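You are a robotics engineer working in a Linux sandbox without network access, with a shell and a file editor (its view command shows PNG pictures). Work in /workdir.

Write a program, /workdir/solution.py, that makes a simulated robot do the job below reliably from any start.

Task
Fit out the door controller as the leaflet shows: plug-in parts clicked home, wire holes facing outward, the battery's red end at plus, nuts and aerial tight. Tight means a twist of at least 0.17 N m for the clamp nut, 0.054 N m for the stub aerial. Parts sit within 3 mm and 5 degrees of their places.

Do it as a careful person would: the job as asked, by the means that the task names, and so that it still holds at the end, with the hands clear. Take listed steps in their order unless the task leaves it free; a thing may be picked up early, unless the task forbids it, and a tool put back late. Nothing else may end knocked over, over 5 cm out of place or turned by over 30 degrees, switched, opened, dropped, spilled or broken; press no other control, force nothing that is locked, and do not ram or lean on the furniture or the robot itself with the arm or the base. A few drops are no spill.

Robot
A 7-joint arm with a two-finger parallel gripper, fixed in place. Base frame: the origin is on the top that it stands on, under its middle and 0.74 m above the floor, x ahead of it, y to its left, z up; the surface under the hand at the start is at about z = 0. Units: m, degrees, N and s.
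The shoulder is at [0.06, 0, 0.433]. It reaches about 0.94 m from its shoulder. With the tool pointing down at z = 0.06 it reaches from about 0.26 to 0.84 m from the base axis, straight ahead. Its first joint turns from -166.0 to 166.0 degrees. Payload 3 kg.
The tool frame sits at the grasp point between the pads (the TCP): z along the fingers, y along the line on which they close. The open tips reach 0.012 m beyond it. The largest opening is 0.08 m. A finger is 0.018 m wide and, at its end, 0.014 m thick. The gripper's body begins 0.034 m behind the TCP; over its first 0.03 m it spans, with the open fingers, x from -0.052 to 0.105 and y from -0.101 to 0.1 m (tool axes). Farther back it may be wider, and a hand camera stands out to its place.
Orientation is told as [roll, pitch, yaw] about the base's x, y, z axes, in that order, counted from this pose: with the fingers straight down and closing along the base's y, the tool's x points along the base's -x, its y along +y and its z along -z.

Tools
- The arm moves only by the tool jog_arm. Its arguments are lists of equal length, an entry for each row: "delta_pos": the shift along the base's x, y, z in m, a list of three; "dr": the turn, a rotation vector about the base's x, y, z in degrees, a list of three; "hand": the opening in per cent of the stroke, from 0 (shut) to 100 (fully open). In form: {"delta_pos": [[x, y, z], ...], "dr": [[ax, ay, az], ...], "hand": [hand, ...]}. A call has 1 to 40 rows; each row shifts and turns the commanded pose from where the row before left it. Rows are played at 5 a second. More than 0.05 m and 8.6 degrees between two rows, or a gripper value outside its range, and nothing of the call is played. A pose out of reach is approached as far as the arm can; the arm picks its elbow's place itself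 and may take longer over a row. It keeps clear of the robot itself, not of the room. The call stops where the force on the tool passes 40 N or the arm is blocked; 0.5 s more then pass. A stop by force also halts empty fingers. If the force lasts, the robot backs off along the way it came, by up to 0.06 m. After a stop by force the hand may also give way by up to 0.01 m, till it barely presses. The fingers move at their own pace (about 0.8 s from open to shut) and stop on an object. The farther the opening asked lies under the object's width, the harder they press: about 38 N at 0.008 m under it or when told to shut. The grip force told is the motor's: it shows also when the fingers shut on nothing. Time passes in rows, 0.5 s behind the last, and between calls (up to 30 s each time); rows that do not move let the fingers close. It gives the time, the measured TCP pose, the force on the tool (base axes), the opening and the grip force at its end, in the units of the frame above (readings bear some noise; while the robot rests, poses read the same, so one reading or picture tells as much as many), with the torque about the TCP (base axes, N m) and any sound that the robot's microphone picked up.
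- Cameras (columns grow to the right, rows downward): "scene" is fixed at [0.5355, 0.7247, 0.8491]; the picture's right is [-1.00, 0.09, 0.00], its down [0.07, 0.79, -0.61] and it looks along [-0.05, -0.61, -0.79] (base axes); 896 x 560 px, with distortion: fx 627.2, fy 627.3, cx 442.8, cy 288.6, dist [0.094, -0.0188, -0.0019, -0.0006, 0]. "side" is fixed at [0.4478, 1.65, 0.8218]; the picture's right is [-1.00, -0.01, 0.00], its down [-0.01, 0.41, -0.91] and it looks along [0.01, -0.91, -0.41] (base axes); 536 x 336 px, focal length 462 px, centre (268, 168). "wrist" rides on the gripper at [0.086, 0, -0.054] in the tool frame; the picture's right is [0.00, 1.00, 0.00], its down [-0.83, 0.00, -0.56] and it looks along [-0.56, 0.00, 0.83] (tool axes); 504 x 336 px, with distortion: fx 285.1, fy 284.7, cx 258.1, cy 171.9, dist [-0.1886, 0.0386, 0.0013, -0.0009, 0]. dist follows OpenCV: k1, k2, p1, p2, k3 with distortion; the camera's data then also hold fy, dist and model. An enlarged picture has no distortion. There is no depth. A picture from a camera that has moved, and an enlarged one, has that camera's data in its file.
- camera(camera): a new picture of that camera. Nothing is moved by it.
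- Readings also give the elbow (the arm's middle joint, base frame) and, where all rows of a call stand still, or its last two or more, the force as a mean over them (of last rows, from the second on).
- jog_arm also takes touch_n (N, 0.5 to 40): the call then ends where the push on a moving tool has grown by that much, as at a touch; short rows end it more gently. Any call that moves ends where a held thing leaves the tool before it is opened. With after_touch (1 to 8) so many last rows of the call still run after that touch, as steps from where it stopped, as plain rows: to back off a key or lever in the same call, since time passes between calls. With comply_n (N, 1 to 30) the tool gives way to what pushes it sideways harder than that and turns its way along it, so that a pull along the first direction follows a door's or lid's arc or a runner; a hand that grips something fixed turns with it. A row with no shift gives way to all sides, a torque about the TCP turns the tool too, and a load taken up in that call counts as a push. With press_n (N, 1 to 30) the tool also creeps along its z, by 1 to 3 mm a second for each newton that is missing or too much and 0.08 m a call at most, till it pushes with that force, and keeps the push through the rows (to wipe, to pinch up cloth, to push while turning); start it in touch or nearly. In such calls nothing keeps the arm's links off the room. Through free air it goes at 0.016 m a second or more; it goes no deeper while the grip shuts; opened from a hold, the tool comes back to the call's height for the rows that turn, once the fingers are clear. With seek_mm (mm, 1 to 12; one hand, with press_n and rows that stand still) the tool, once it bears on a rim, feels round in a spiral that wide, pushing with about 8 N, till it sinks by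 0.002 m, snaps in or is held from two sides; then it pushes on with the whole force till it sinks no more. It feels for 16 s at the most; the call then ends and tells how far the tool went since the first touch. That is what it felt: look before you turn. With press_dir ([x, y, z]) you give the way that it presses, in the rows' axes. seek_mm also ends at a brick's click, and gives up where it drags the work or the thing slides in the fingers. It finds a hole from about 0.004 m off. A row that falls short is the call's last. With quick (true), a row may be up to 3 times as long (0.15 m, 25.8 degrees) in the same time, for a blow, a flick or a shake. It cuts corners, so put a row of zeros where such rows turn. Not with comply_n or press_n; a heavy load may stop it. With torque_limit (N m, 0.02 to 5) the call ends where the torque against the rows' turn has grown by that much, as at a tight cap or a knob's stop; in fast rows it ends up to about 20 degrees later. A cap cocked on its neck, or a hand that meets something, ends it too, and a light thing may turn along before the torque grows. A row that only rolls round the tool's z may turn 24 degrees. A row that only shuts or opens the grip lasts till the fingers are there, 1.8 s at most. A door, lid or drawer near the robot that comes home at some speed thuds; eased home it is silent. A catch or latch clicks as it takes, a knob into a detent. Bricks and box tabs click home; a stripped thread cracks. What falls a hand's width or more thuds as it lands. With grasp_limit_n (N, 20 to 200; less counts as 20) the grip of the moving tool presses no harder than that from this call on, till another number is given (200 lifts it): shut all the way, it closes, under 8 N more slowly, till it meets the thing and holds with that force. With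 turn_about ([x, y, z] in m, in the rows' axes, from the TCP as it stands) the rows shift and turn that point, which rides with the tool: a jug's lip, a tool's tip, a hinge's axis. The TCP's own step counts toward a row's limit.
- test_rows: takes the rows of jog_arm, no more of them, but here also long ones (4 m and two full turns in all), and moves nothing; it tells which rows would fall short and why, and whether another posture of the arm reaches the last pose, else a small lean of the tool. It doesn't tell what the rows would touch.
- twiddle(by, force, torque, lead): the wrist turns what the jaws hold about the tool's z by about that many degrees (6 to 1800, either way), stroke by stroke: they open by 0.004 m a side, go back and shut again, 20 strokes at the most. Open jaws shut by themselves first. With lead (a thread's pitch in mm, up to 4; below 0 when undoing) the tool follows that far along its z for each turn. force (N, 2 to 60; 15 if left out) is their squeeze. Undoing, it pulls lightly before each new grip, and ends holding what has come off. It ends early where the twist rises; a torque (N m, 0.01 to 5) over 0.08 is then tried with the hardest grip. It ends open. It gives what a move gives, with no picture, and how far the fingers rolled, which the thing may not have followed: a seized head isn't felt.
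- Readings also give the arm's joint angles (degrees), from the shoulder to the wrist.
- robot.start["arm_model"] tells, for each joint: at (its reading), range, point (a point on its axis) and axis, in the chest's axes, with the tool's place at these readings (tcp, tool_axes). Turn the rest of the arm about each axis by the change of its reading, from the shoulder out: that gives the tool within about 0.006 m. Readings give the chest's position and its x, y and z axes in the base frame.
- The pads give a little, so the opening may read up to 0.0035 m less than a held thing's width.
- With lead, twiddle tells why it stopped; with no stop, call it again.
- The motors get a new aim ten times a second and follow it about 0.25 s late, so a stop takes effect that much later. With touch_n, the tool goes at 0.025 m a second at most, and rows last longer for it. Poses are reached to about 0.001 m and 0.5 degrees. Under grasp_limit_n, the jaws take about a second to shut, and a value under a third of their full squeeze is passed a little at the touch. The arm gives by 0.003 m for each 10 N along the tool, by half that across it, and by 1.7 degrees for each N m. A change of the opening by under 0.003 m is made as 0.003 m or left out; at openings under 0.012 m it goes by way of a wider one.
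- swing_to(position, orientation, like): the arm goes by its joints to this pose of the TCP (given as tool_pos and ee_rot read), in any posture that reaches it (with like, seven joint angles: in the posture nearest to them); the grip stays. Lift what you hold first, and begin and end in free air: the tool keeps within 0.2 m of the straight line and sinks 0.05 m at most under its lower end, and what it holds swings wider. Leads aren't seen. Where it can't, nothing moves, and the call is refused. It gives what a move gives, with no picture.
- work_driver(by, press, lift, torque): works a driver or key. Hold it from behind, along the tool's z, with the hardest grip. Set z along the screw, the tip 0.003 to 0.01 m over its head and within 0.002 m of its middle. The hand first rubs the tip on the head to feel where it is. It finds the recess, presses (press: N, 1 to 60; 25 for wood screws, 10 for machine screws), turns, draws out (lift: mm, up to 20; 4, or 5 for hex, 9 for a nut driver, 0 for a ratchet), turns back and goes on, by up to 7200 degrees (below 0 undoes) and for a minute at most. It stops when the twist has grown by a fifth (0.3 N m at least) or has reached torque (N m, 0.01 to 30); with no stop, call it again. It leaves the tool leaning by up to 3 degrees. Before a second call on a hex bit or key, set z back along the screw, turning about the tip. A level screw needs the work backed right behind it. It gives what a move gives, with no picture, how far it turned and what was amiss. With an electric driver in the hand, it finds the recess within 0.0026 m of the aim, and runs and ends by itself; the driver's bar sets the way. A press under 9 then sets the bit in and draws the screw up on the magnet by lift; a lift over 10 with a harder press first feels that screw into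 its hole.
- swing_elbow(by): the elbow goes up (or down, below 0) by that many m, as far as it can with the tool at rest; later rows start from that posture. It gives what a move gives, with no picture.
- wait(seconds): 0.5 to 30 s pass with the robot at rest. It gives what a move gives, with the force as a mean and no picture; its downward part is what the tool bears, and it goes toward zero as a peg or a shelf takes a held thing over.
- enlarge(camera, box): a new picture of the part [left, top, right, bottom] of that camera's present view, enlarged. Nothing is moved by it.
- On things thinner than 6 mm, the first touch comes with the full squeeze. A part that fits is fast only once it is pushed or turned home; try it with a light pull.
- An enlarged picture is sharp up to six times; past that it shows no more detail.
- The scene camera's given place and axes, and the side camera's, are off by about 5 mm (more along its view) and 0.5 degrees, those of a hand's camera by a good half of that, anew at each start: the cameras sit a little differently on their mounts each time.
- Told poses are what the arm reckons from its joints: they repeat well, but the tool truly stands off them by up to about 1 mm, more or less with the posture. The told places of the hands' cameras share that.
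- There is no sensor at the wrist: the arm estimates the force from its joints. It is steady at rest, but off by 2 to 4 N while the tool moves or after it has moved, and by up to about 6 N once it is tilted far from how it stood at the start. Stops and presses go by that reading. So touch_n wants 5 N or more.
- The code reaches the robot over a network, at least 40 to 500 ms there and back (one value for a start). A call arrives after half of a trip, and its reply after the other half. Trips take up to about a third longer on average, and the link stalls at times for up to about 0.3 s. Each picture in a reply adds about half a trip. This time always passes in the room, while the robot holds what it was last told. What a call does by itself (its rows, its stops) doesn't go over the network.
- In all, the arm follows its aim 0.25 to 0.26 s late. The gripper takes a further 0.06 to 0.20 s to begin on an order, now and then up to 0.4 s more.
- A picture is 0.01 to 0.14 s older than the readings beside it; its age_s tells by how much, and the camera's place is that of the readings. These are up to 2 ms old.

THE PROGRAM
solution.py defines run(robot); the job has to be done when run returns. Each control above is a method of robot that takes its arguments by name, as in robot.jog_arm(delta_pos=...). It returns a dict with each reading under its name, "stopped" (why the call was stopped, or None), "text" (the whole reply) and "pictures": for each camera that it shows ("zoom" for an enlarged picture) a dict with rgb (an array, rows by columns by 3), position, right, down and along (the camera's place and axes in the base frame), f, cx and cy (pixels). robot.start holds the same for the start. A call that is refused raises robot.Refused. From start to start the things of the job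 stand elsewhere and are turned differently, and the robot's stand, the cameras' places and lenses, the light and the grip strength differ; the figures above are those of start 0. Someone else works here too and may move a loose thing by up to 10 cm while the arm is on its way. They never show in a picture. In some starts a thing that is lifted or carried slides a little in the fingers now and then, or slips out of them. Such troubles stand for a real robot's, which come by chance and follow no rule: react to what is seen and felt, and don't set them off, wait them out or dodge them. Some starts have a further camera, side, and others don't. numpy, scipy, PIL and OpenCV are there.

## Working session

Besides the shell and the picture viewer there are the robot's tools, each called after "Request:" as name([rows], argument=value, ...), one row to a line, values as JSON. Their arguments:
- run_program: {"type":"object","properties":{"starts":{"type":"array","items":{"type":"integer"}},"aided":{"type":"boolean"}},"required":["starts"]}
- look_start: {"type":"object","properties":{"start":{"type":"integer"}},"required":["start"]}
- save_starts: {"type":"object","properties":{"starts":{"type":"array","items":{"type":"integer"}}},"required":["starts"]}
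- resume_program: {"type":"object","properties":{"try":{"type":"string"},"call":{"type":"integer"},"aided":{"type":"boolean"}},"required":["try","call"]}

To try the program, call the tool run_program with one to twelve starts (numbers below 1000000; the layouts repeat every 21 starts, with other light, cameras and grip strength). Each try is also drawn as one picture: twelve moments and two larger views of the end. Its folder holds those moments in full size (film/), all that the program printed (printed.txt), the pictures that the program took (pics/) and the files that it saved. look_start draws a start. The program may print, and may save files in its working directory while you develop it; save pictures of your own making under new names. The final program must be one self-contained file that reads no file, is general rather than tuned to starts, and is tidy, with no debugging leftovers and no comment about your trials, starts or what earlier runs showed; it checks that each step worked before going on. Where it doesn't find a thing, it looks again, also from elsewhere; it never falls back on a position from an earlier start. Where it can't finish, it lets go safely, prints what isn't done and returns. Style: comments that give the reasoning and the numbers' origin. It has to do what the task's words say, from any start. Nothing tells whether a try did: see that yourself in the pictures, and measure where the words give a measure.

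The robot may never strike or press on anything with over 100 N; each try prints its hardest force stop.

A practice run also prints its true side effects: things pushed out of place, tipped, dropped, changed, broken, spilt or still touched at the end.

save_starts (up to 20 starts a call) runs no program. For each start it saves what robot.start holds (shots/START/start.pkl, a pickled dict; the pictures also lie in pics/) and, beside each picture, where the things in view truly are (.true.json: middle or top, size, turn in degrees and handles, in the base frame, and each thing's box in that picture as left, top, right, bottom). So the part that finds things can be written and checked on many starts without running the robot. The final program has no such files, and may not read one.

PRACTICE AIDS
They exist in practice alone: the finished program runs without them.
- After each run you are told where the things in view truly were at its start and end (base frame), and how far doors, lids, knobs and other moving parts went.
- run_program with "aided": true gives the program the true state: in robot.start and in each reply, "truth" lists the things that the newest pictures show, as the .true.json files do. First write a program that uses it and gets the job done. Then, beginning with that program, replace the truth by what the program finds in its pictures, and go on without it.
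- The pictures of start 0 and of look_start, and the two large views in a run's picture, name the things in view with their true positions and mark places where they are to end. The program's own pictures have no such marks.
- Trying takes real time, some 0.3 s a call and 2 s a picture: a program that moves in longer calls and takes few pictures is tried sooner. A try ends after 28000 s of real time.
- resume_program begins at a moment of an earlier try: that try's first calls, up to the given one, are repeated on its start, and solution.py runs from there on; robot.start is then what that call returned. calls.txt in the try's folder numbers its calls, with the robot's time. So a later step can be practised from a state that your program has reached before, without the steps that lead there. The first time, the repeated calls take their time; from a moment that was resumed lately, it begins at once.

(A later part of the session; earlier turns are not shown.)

View /workdir/v/m2.png

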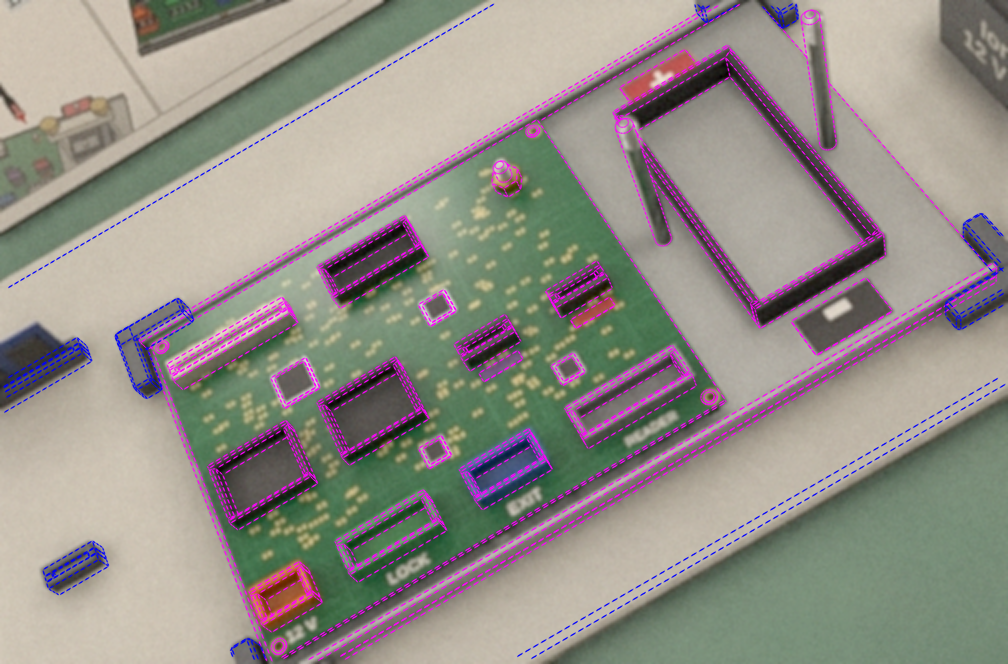

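```bash
cd /workdir && ls && wc -l src/*.py
```

```text
ba.py
bak
devlib.py
ds.py
dv.py
e1.py
e2.py
e3.py
e4.py
fake.py
mk.sh
mont.py
ortho.py
pics
runs
shots
snap.sh
solution.py
src
start0
t1.py
t2.py
t3.py
t4.py
t5.py
t6.py
t7.py
t8.py
t9.py
tmp
truth.py
v
  195 src/a_geometry.py
  134 src/b_models.py
  136 src/c_vision.py
   93 src/d_kinematics.py
  135 src/e_room.py
  124 src/f_arm.py
  131 src/g_board.py
  948 total
```

```bash
cd /workdir && cat src/a_geometry.py src/b_models.py
```

```text
import functools
import itertools

import cv2
import numpy as np
from scipy import ndimage
from scipy.sparse.csgraph import dijkstra
from scipy.spatial import ConvexHull, cKDTree
from scipy.spatial.transform import Rotation

MM = 0.001
X, Y, Z = np.eye(3)


# ---------------------------------------------------------------- poses (4 x 4, metres)

def turn(axis, degrees):
    return Rotation.from_rotvec(np.radians(degrees) * np.asarray(axis, float)).as_matrix()


def pose(p=(0, 0, 0), R=None):
    T = np.eye(4)
    T[:3, 3] = p
    if R is not None:
        T[:3, :3] = R
    return T


def inv(T):
    return pose(-T[:3, :3].T @ T[:3, 3], T[:3, :3].T)


def apply(T, points):
    return np.asarray(points) @ T[:3, :3].T + T[:3, 3]


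def place(T, points):
    """The same points under each of an array of poses."""
    return points @ np.swapaxes(T[..., :3, :3], -1, -2) + T[..., None, :3, 3]


def shifted(T, d):
    T = T.copy()
    T[..., :3, 3] += d
    return T


def nudged(T, step):
    """T shifted by step[:3] and turned about its own origin by the rotation vector step[3:]."""
    return pose(T[:3, 3] + step[:3], Rotation.from_rotvec(step[3:]).as_matrix() @ T[:3, :3])


def difference(A, B):
    """The step that nudges B into A."""
    return np.r_[A[:3, 3] - B[:3, 3], Rotation.from_matrix(A[:3, :3] @ B[:3, :3].T).as_rotvec()]


def apart(A, B):
    """Distance (m) and angle (degrees) between two poses."""
    d = difference(A, B)
    return np.linalg.norm(d[:3]), np.degrees(np.linalg.norm(d[3:]))


def unit(v):
    return v / np.maximum(np.linalg.norm(v, axis=-1, keepdims=True), 1e-12)


# ---------------------------------------------------------------- shapes made of convex pieces

# Each paint's red, green and blue as the camera shows them from above, relative to the kit board's.
COLOURS = {'board': (1, 1, 1), 'mat': (0.55, 0.74, 0.64), 'pcb': (0.3, 0.55, 0.36), 'dark': (0.42, 0.43, 0.46),
           'black': (0.3, 0.3, 0.31), 'steel': (0.82, 0.85, 0.88), 'white': (1.05, 1.07, 1.12), 'grey': (0.65, 0.67, 0.72),
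           'red': (0.9, 0.33, 0.35), 'purple': (0.6, 0.35, 0.8), 'blue': (0.3, 0.45, 0.9), 'navy': (0.25, 0.33, 0.6),
           'green': (0.35, 0.8, 0.5), 'orange': (1.05, 0.6, 0.3), 'yellow': (1.05, 0.9, 0.3), 'brass': (0.9, 0.75, 0.35)}
PAINTS = list(COLOURS)
CORNERS = np.array(list(itertools.product((-1.0, 1.0), repeat=3)))


class Piece:
    """A convex solid of one paint, given by its corners in mm."""

    def __init__(self, corners, paint):
        self.paint = paint
        hull = ConvexHull(corners)
        _, first, face = np.unique(hull.equations.round(5) + 0.0, axis=0, return_index=True, return_inverse=True)
        face = face.ravel()
        self.corners = np.asarray(corners)[hull.vertices] * MM
        self.planes = hull.equations[first] * [1, 1, 1, MM]
        self.low, self.high = self.corners.min(0), self.corners.max(0)
        pairs = [(i, k, j) for i, near in enumerate(hull.neighbors) for k, j in enumerate(near) if face[i] < face[j]]
        self.edges = np.array([hull.points[np.delete(hull.simplices[i], k)] for i, k, _ in pairs]) * MM
        self.sides = np.array([self.planes[[face[i], face[j]], :3] for i, _, j in pairs])
        self.triangles, self.normals = hull.points[hull.simplices] * MM, hull.equations[:, :3]

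    def depth(self, points):
        """How far points lie inside (negative outside)."""
        return -(points @ self.planes[:, :3].T + self.planes[:, 3]).max(-1)

    def rim(self, spacing):
        """Points along all edges and across all faces, at most `spacing` apart."""
        points = [self.corners]
        for a, b, c in self.triangles:
            n = int(np.ceil(2 * max(np.linalg.norm([b - a, c - a, c - b], axis=1)) / spacing))
            u, v = np.triu_indices(n + 1)
            points.append(a + np.outer(u / n, b - a) + np.outer(1 - v / n, c - a))
        points = np.vstack(points)
        _, first = np.unique(np.round(points / (0.9 * spacing)), axis=0, return_index=True)
        return np.unique(np.vstack([self.corners, points[first]]), axis=0)


def box(x, y, size_x, size_y, z0, z1, paint, bevel=0.0):
    half = np.array([size_x, size_y, z1 - z0]) / 2
    corners = [CORNERS * (half - bevel * (1 - axis)) for axis in np.eye(3)] if bevel else [CORNERS * half]
    return Piece(np.vstack(corners) + [x, y, (z0 + z1) / 2], paint)


def lathe(x, y, profile, paint, sides=20):
    """A round piece from (radius, height) pairs."""
    a = np.arange(sides) * 2 * np.pi / sides
    rings = [np.c_[x + r * np.cos(a), y + r * np.sin(a), np.full(sides, z)] for r, z in profile]
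    return Piece(np.vstack(rings), paint)


def hidden(points, eye, pieces):
    """Which points have a piece between them and the eye."""
    out = np.zeros(len(points), bool)
    ray = eye - points
    ray = ray / np.linalg.norm(ray, axis=1, keepdims=True)
    for piece in pieces:
        to = (piece.low + piece.high) / 2 - points
        miss = (to * to).sum(1) - np.maximum((to * ray).sum(1), 0) ** 2
        i = np.flatnonzero((miss < ((piece.high - piece.low) ** 2).sum() / 4) & ~out)
        if len(i):
            height = points[i] @ piece.planes[:, :3].T + piece.planes[:, 3] + 0.03 * MM
            rate = ray[i] @ piece.planes[:, :3].T + 1e-12
            t = -height / rate
            out[i] = np.where(rate < 0, t, 0).max(1).clip(0) < np.where(rate > 0, t, 9).min(1)
    return out


class Shape:
    """Pieces with their edges cut into short strokes that a picture's edges can be matched to."""

    def __init__(self, pieces, stroke=2.0 * MM):
        self.pieces = pieces
        self.corners = np.vstack([p.corners for p in pieces])
        self.low, self.high = self.corners.min(0), self.corners.max(0)
        self.middle, self.size = (self.low + self.high) / 2, self.high - self.low
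        self.radius = np.linalg.norm(self.corners - self.middle, axis=1).max()
        edges = np.vstack([p.edges for p in pieces])
        length = np.linalg.norm(edges[:, 1] - edges[:, 0], axis=1)
        count = np.where(length < 0.5 * MM, 0, np.ceil(length / stroke)).astype(int)
        edge = np.repeat(np.arange(len(edges)), count)
        share = (np.concatenate([np.arange(n) for n in count]) + 0.5) / count[edge]
        span = edges[edge, 1] - edges[edge, 0]
        self.points = edges[edge, 0] + share[:, None] * span
        self.strokes = span / count[edge, None]
        self.sides = np.vstack([p.sides for p in pieces])[edge]
        # Between the facets of a round piece there is no edge to see, except on its outline.
        self.sharp = (self.sides[:, 0] * self.sides[:, 1]).sum(1) < 0.85

    def skin(self):
        """About 500 evenly spread points of the outer surface: places, normals, paints and the area of each."""
        rng = np.random.default_rng(0)
        triangles, normals = np.vstack([p.triangles for p in self.pieces]), np.vstack([p.normals for p in self.pieces])
        owner = np.concatenate([np.full(len(p.normals), k) for k, p in enumerate(self.pieces)])
        area = np.linalg.norm(np.cross(triangles[:, 1] - triangles[:, 0], triangles[:, 2] - triangles[:, 0]), axis=1) / 2
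        i = np.searchsorted(np.cumsum(area), (np.arange(700) + 0.5) / 700 * area.sum())
        points = np.einsum('nk,nkc->nc', rng.dirichlet([1, 1, 1], len(i)), triangles[i])
        outer = np.all([p.depth(points + 0.02 * MM * normals[i]) < 0 for p in self.pieces], 0)
        paints = np.array([PAINTS.index(p.paint) for p in self.pieces])[owner[i]]
        return points[outer], normals[i][outer], paints[outer], area.sum() / 700

    def visible(self, T, view, blockers=()):
        """Indices of the strokes in sight, and which of them lie on a piece's outline."""
        eye = apply(inv(T), view.eye)
        facing = np.einsum('nkc,nc->nk', self.sides, unit(eye - self.points)) > 0.02
        outline = facing[:, 0] != facing[:, 1]
        i = np.flatnonzero(outline | (facing[:, 0] & self.sharp))
        i = i[view.shows(apply(T, self.points[i]))]
        i = i[~hidden(self.points[i], eye, self.pieces)]
        for shape, U in (*blockers, *view.blockers):
            i = i[~hidden(apply(inv(U) @ T, self.points[i]), apply(inv(U), view.eye), shape.pieces)]
        return i, outline[i]


def pocket(x, y, inner_x, inner_y, wall, z0, z1, lead, paint):
    """Four walls round a hollow, their inner top edges cut back by `lead` to guide a part in."""
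    section = [(0, z0), (wall, z0), (wall, z1), (lead, z1), (0, z1 - lead)]
    walls = []
    for s in (-1, 1):
        walls.append([(x + e * (inner_x / 2 + wall), y + s * (inner_y / 2 + d), z) for e in (-1, 1) for d, z in section])
        walls.append([(x + s * (inner_x / 2 + d), y + e * inner_y / 2, z) for e in (-1, 1) for d, z in section])
    return [Piece(np.array(w, float), paint) for w in walls]


# ---------------------------------------------------------------- what the things look like
#
# All sizes are in mm, measured from enlarged pictures. A part's origin is the middle of its underside, z up.
# The board's frame has its origin on the table under the middle of the chassis, x along the board towards the
# battery tray and y towards the leaflet; "outward" for the wire holes is -y, and the tray's plus label is at +y.

BOARD_TOP, PLATE_TOP, PCB_TOP, BATTERY_TOP = 8.0, 12.0, 19.6, 52.0
HALF_TURN, FLIP = pose(R=turn(Z, 180)), pose(np.array([0, 0, 10]) * MM, turn(X, 180))


class Kind:
    """One sort of part: its shape, how it can be held and how it is fixed.

    grip is the block that the pads may take (size x, size y, from z, to z), across the axes in `across`.
    same lists the turns that leave the part as it was; rests lists the directions that can point up when it lies still.
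    """

    def __init__(self, name, pieces, paint, fixing, grip, across, same, rests):
        self.name, self.shape, self.paint, self.fixing = name, Shape(pieces), paint, fixing
        self.grip, self.across, self.same, self.rests = np.array(grip) * MM, across, same, rests


def plug(paint, ways):
    pieces = [box(0, 0, 7.5 * ways, 16, 8.4, 24.4, paint, 1), box(0, 0, 7.5 * ways, 9, 0, 8.4, paint, 1)]
    for x in 7.5 * (np.arange(ways) - (ways - 1) / 2):
        pieces += [box(x, -8, 5.7, 0.4, 11.3, 19.5, 'black'), lathe(x, 2.1, [(2.1, 24.4), (2.1, 25.05)], 'steel', 12)]
    return Kind(f'{paint} plug', pieces, paint, 'click', (7.5 * ways, 16, 8.4, 24.4), (X, Y), [pose()], (Z, Y, -Y, X, -X, -Z))


def fuse(paint):
    pieces = [box(0, 0, 19, 6.1, 8, 21, paint, 1)] + [box(x, 0, 4.6, 1.4, 0, 8, 'steel', 0.3) for x in (-4.65, 4.65)]
    return Kind(f'{paint} fuse', pieces, paint, 'click', (19, 6.1, 8, 21), (X, Y), TWO_WAYS, (Y, X, -Z))


TWO_WAYS = [pose(), HALF_TURN]
ALL_ROUND = [pose(R=turn(Z, a)) for a in range(0, 360, 15)]
RED_FUSE, PURPLE_FUSE = fuse('red'), fuse('purple')
GREY_PLUG, BLUE_PLUG, GREEN_PLUG, ORANGE_PLUG = plug('grey', 5), plug('blue', 3), plug('green', 4), plug('orange', 2)
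RELAY = Kind('relay', [box(0, 0, 28, 21, 0, 8, 'black', 1), box(0, 0, 28, 21, 8, 32, 'yellow', 1)],
             'yellow', 'click', (28, 21, 8, 32), (X, Y), TWO_WAYS, (Z, Y, X, -Z))
RADIO = Kind('radio module',
             [box(0, 0, 34, 12, 0, 8, 'black', 1), box(0, 0, 40, 26, 8, 9.6, 'red', 0.3), box(0, 0, 38, 25, 9.6, 18.7, 'steel', 1)],
             'steel', 'click', (40, 26, 8, 18.7), (X, Y), TWO_WAYS, (Z, -Z, Y, X))
CARD = Kind('speech card', [box(0, 0, 44, 1.6, 0, 32, 'navy', 0.3)] + [box(x, 0, 16, 5.5, 12, 29, 'black', 1) for x in (-10.5, 10.5)],
            'navy', 'click', (44, 5.5, 12, 29), (X, Y), TWO_WAYS, (Y,))
BATTERY = Kind('battery',
               [box(0, 0, 43, 97, 0, 46, 'black', 1), box(0, 0, 43, 97, 46, BATTERY_TOP, 'black', 1),
                box(0, 36, 34, 20, 52, 52.2, 'red'), box(0, -36, 34, 20, 52, 52.2, 'grey')]
               + [box(0, y, 6, 10, 52, 55, 'steel', 0.5) for y in (-36, 36)],
               'black', 'lay', (43, 97, 0, BATTERY_TOP), (X,), [pose()], (Z, X, -X))
CLAMP = Kind('battery clamp',
             [box(0, 0, 90, 20, 0, 10, 'white')] + [lathe(x, 0, [(3.75, -0.05), (3.75, 10.05)], 'black', 16) for x in (-35, 35)],
             'white', 'lay', (90, 20, 0, 10), (Y,), TWO_WAYS + [FLIP, FLIP @ HALF_TURN], (Z, Y))
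NUT = Kind('clamp nut', [lathe(0, 0, [(11.6, 5), (11.6, 15.5)], 'brass', 24), lathe(0, 0, [(7, 0), (7, 5)], 'brass', 24)],
           'brass', 'screw', (23.2, 23.2, 5, 15.5), (X,), ALL_ROUND, (Z, Y, -Z))
AERIAL = Kind('stub aerial',
              [lathe(0, 0, [(7, 0), (7, 10)], 'brass', 24), lathe(0, 0, [(7, 10), (7, 30), (4.6, 37)], 'black', 24),
               lathe(0, 0, [(4.6, 37), (4.6, 61.4), (3, 65)], 'black', 24)],
              'black', 'screw', (9.2, 9.2, 37, 62), (X,), ALL_ROUND, (Z, Y))

# The leaflet's steps in their order: the part, where its origin ends up, and how far above that it first meets its seat.
STEPS = [(RED_FUSE, (18, -8, PCB_TOP), 7.7), (PURPLE_FUSE, (-20, -8, PCB_TOP), 7.7),
         (GREY_PLUG, (13.25, -56, PCB_TOP), 7.8), (BLUE_PLUG, (-35.75, -56, PCB_TOP), 7.8),
         (GREEN_PLUG, (-81, -56, PCB_TOP), 7.8), (ORANGE_PLUG, (-122.5, -56, PCB_TOP), 7.8),
         (RELAY, (-114, -8, PCB_TOP), 6.6), (RELAY, (-68, -8, PCB_TOP), 6.6),
         (RADIO, (-43, 50, PCB_TOP), 7.8), (CARD, (-105, 50, PCB_TOP), 7.7),
         (BATTERY, (90, 0, PLATE_TOP), 14.0), (CLAMP, (90, 0, PLATE_TOP + BATTERY_TOP), 20.0),
         (NUT, (55, 0, 74.0), 10.0), (NUT, (125, 0, 74.0), 10.0), (AERIAL, (17, 52, 25.7), 7.3)]


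def chassis_pieces():
    pieces = [box(0, 0, 280, 160, BOARD_TOP, PLATE_TOP, 'steel'), box(-48, 0, 176, 146, 18, PCB_TOP, 'pcb')]
    pieces += [box(0, y, 280, 2, PLATE_TOP, 18, 'steel') for y in (-79, 79)]
    # The print on the circuit board: chips with their white outlines, fixing holes, and the fuses' colour marks.
    for x, y, side in ((-90, 22, 13), (-30, 19, 9), (-55, -34, 7), (0, -32, 7)):
        pieces += [box(x, y, side + 2.3, side + 2.3, PCB_TOP, 19.65, 'white'), box(x, y, side, side, PCB_TOP, 19.7, 'black')]
    for x, y in itertools.product((-132, 36), (-69, 69)):
        pieces += [lathe(x, y, [(r, PCB_TOP), (r, z)], paint, 16) for r, z, paint in ((2.8, 19.65, 'brass'), (1.75, 19.7, 'black'))]
    pieces += [box(x, -17, 16.2, 4.2, PCB_TOP, 19.65, paint) for x, paint in ((-20, 'purple'), (18, 'red'))]
    pieces += [box(90, y, 30, 16, PLATE_TOP, 12.3, paint) for y, paint in ((64, 'red'), (-64, 'black'))]
    # Each socket is 0.3 mm wider on every side than what goes into it.
    for x, y, size_x, size_y, wall, top, paint in (
            (-122.5, -56, 15.6, 9.6, 2.2, 27.4, 'orange'), (-81, -56, 30.6, 9.6, 2.2, 27.4, 'green'),
            (-35.75, -56, 23.1, 9.6, 2.2, 27.4, 'blue'), (13.25, -56, 38.1, 9.6, 2.2, 27.4, 'grey'),
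            (-114, -8, 28.6, 21.6, 2.2, 26.2, 'black'), (-68, -8, 28.6, 21.6, 2.2, 26.2, 'black'),
            (-20, -8, 15.1, 2.3, 3.1, 27.3, 'black'), (18, -8, 15.1, 2.3, 3.1, 27.3, 'black'),
            (-105, 50, 44.6, 2.2, 3.2, 27.3, 'white'), (-43, 50, 34.6, 12.6, 2.2, 27.4, 'black')):
        pieces += pocket(x, y, size_x, size_y, wall, PCB_TOP, top, 1.0, paint)
    pieces += pocket(90, 0, 44.4, 98.4, 3, PLATE_TOP, 26, 2.0, 'black')
    pieces += [lathe(x, 0, [(3, PLATE_TOP), (3, 82.5), (1.7, 84)], 'steel') for x in (55, 125)]
    return pieces + [lathe(17, 52, [(5.6, PCB_TOP), (5.6, 25.7)], 'brass', 6), lathe(17, 52, [(2.9, 25.7), (2.9, 31.5), (1.7, 33)], 'brass')]


def board_pieces():
    """The kit board with its empty nests and the stops at the chassis' corners."""
    pieces = [box(0, 20, 780, 260, 0, BOARD_TOP, 'board')]
    for x, y, size_x, size_y, top in (
            (-345, 95, 29.2, 22.2, 13.3), (-270, 95, 29.2, 22.2, 13.3), (-345, 5, 23.7, 10.2, 13.3), (-260, 5, 16.2, 10.2, 13.3),
            (-345, -55, 31.2, 10.2, 13.3), (-260, -55, 38.7, 10.2, 13.3), (200, 100, 35.2, 13.2, 13.3),
            (-195, 5, 15.0, 2.2, 15.3), (-195, -55, 15.0, 2.2, 15.3), (-190, 95, 44.6, 2.2, 15.3)):
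        pieces += pocket(x, y, size_x, size_y, 3.2, BOARD_TOP, top, 0.3, 'dark')
    for sx, sy in itertools.product((-1, 1), repeat=2):
        pieces += [box(sx * 145, sy * 74, 8, 30, BOARD_TOP, 18, 'dark', 1), box(sx * 134, sy * 85, 30, 8, BOARD_TOP, 18, 'dark', 1)]
    return pieces


CHASSIS = Shape(chassis_pieces(), 3 * MM)
BOARD = Shape(board_pieces(), 3 * MM)
# An A3 sheet that leans back on its foot; the origin is the middle of its lower edge.
LEAFLET = Shape([Piece(np.array([(x, y, z) for x in (-210, 210) for y, z in ((0, 0), (134, 265), (193, 0))], float), 'board')], 6 * MM)
# The slab that carries the arm, and the post on it (base frame).
PEDESTAL = Shape([box(-26, 43, 347, 348, 70, 102, 'black'), lathe(-145, 160, [(45, 102), (45, 1200)], 'black', 8)], 20 * MM)

# The hand in the tool's frame. Camera axes are columns: right, down, along.
CAMERA = pose((0.086, 0, -0.054), np.array([[0, 1, 0], [-0.8264, 0, -0.5631], [-0.5631, 0, 0.8264]]).T)
HAND = Shape([Piece(np.array([(sx * x, sy * 102, z) for x, z in ((17, -34), (22, -64), (32, -100), (32, -126))
                              for sx in (-1, 1) for sy in (-1, 1)], float), 'white'),
              box(-41, 0, 22, 32, -80, -44, 'black'),
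              Piece(11.8 * CORNERS @ CAMERA[:3, :3].T + [91.3, 0, -64.3], 'black'),
              Piece(np.vstack([5 * CORNERS + [85, 0, -68], 5 * CORNERS + [25, 0, -100]]), 'black')], 20 * MM)
# The finger on the +y side, its pad at y = 0.
FINGER = Shape([Piece(np.array([(s * x, y, z) for s in (-1, 1) for x, y, z in (
    (9, 0, 12), (9, 14, 12), (9, 0, -7), (10.5, 27, -26), (10.5, 27, -36), (10.5, 8, -36))], float), 'black')], 20 * MM)
HAND_SKIN = np.vstack([piece.rim(spacing * MM) for piece, spacing in zip(HAND.pieces, (14, 9, 9, 9))])
HAND_OUTLINE = np.vstack([HAND.pieces[0].rim(0.09), HAND.pieces[1].corners[::2], HAND.pieces[2].corners])
FINGER_SKIN = FINGER.pieces[0].rim(4 * MM)


def fingers(opening, points):
    """Points of one finger, set on both fingers at this opening."""
    points = points + Y * opening / 2
    return np.vstack([points, points * [1, -1, 1]])
```

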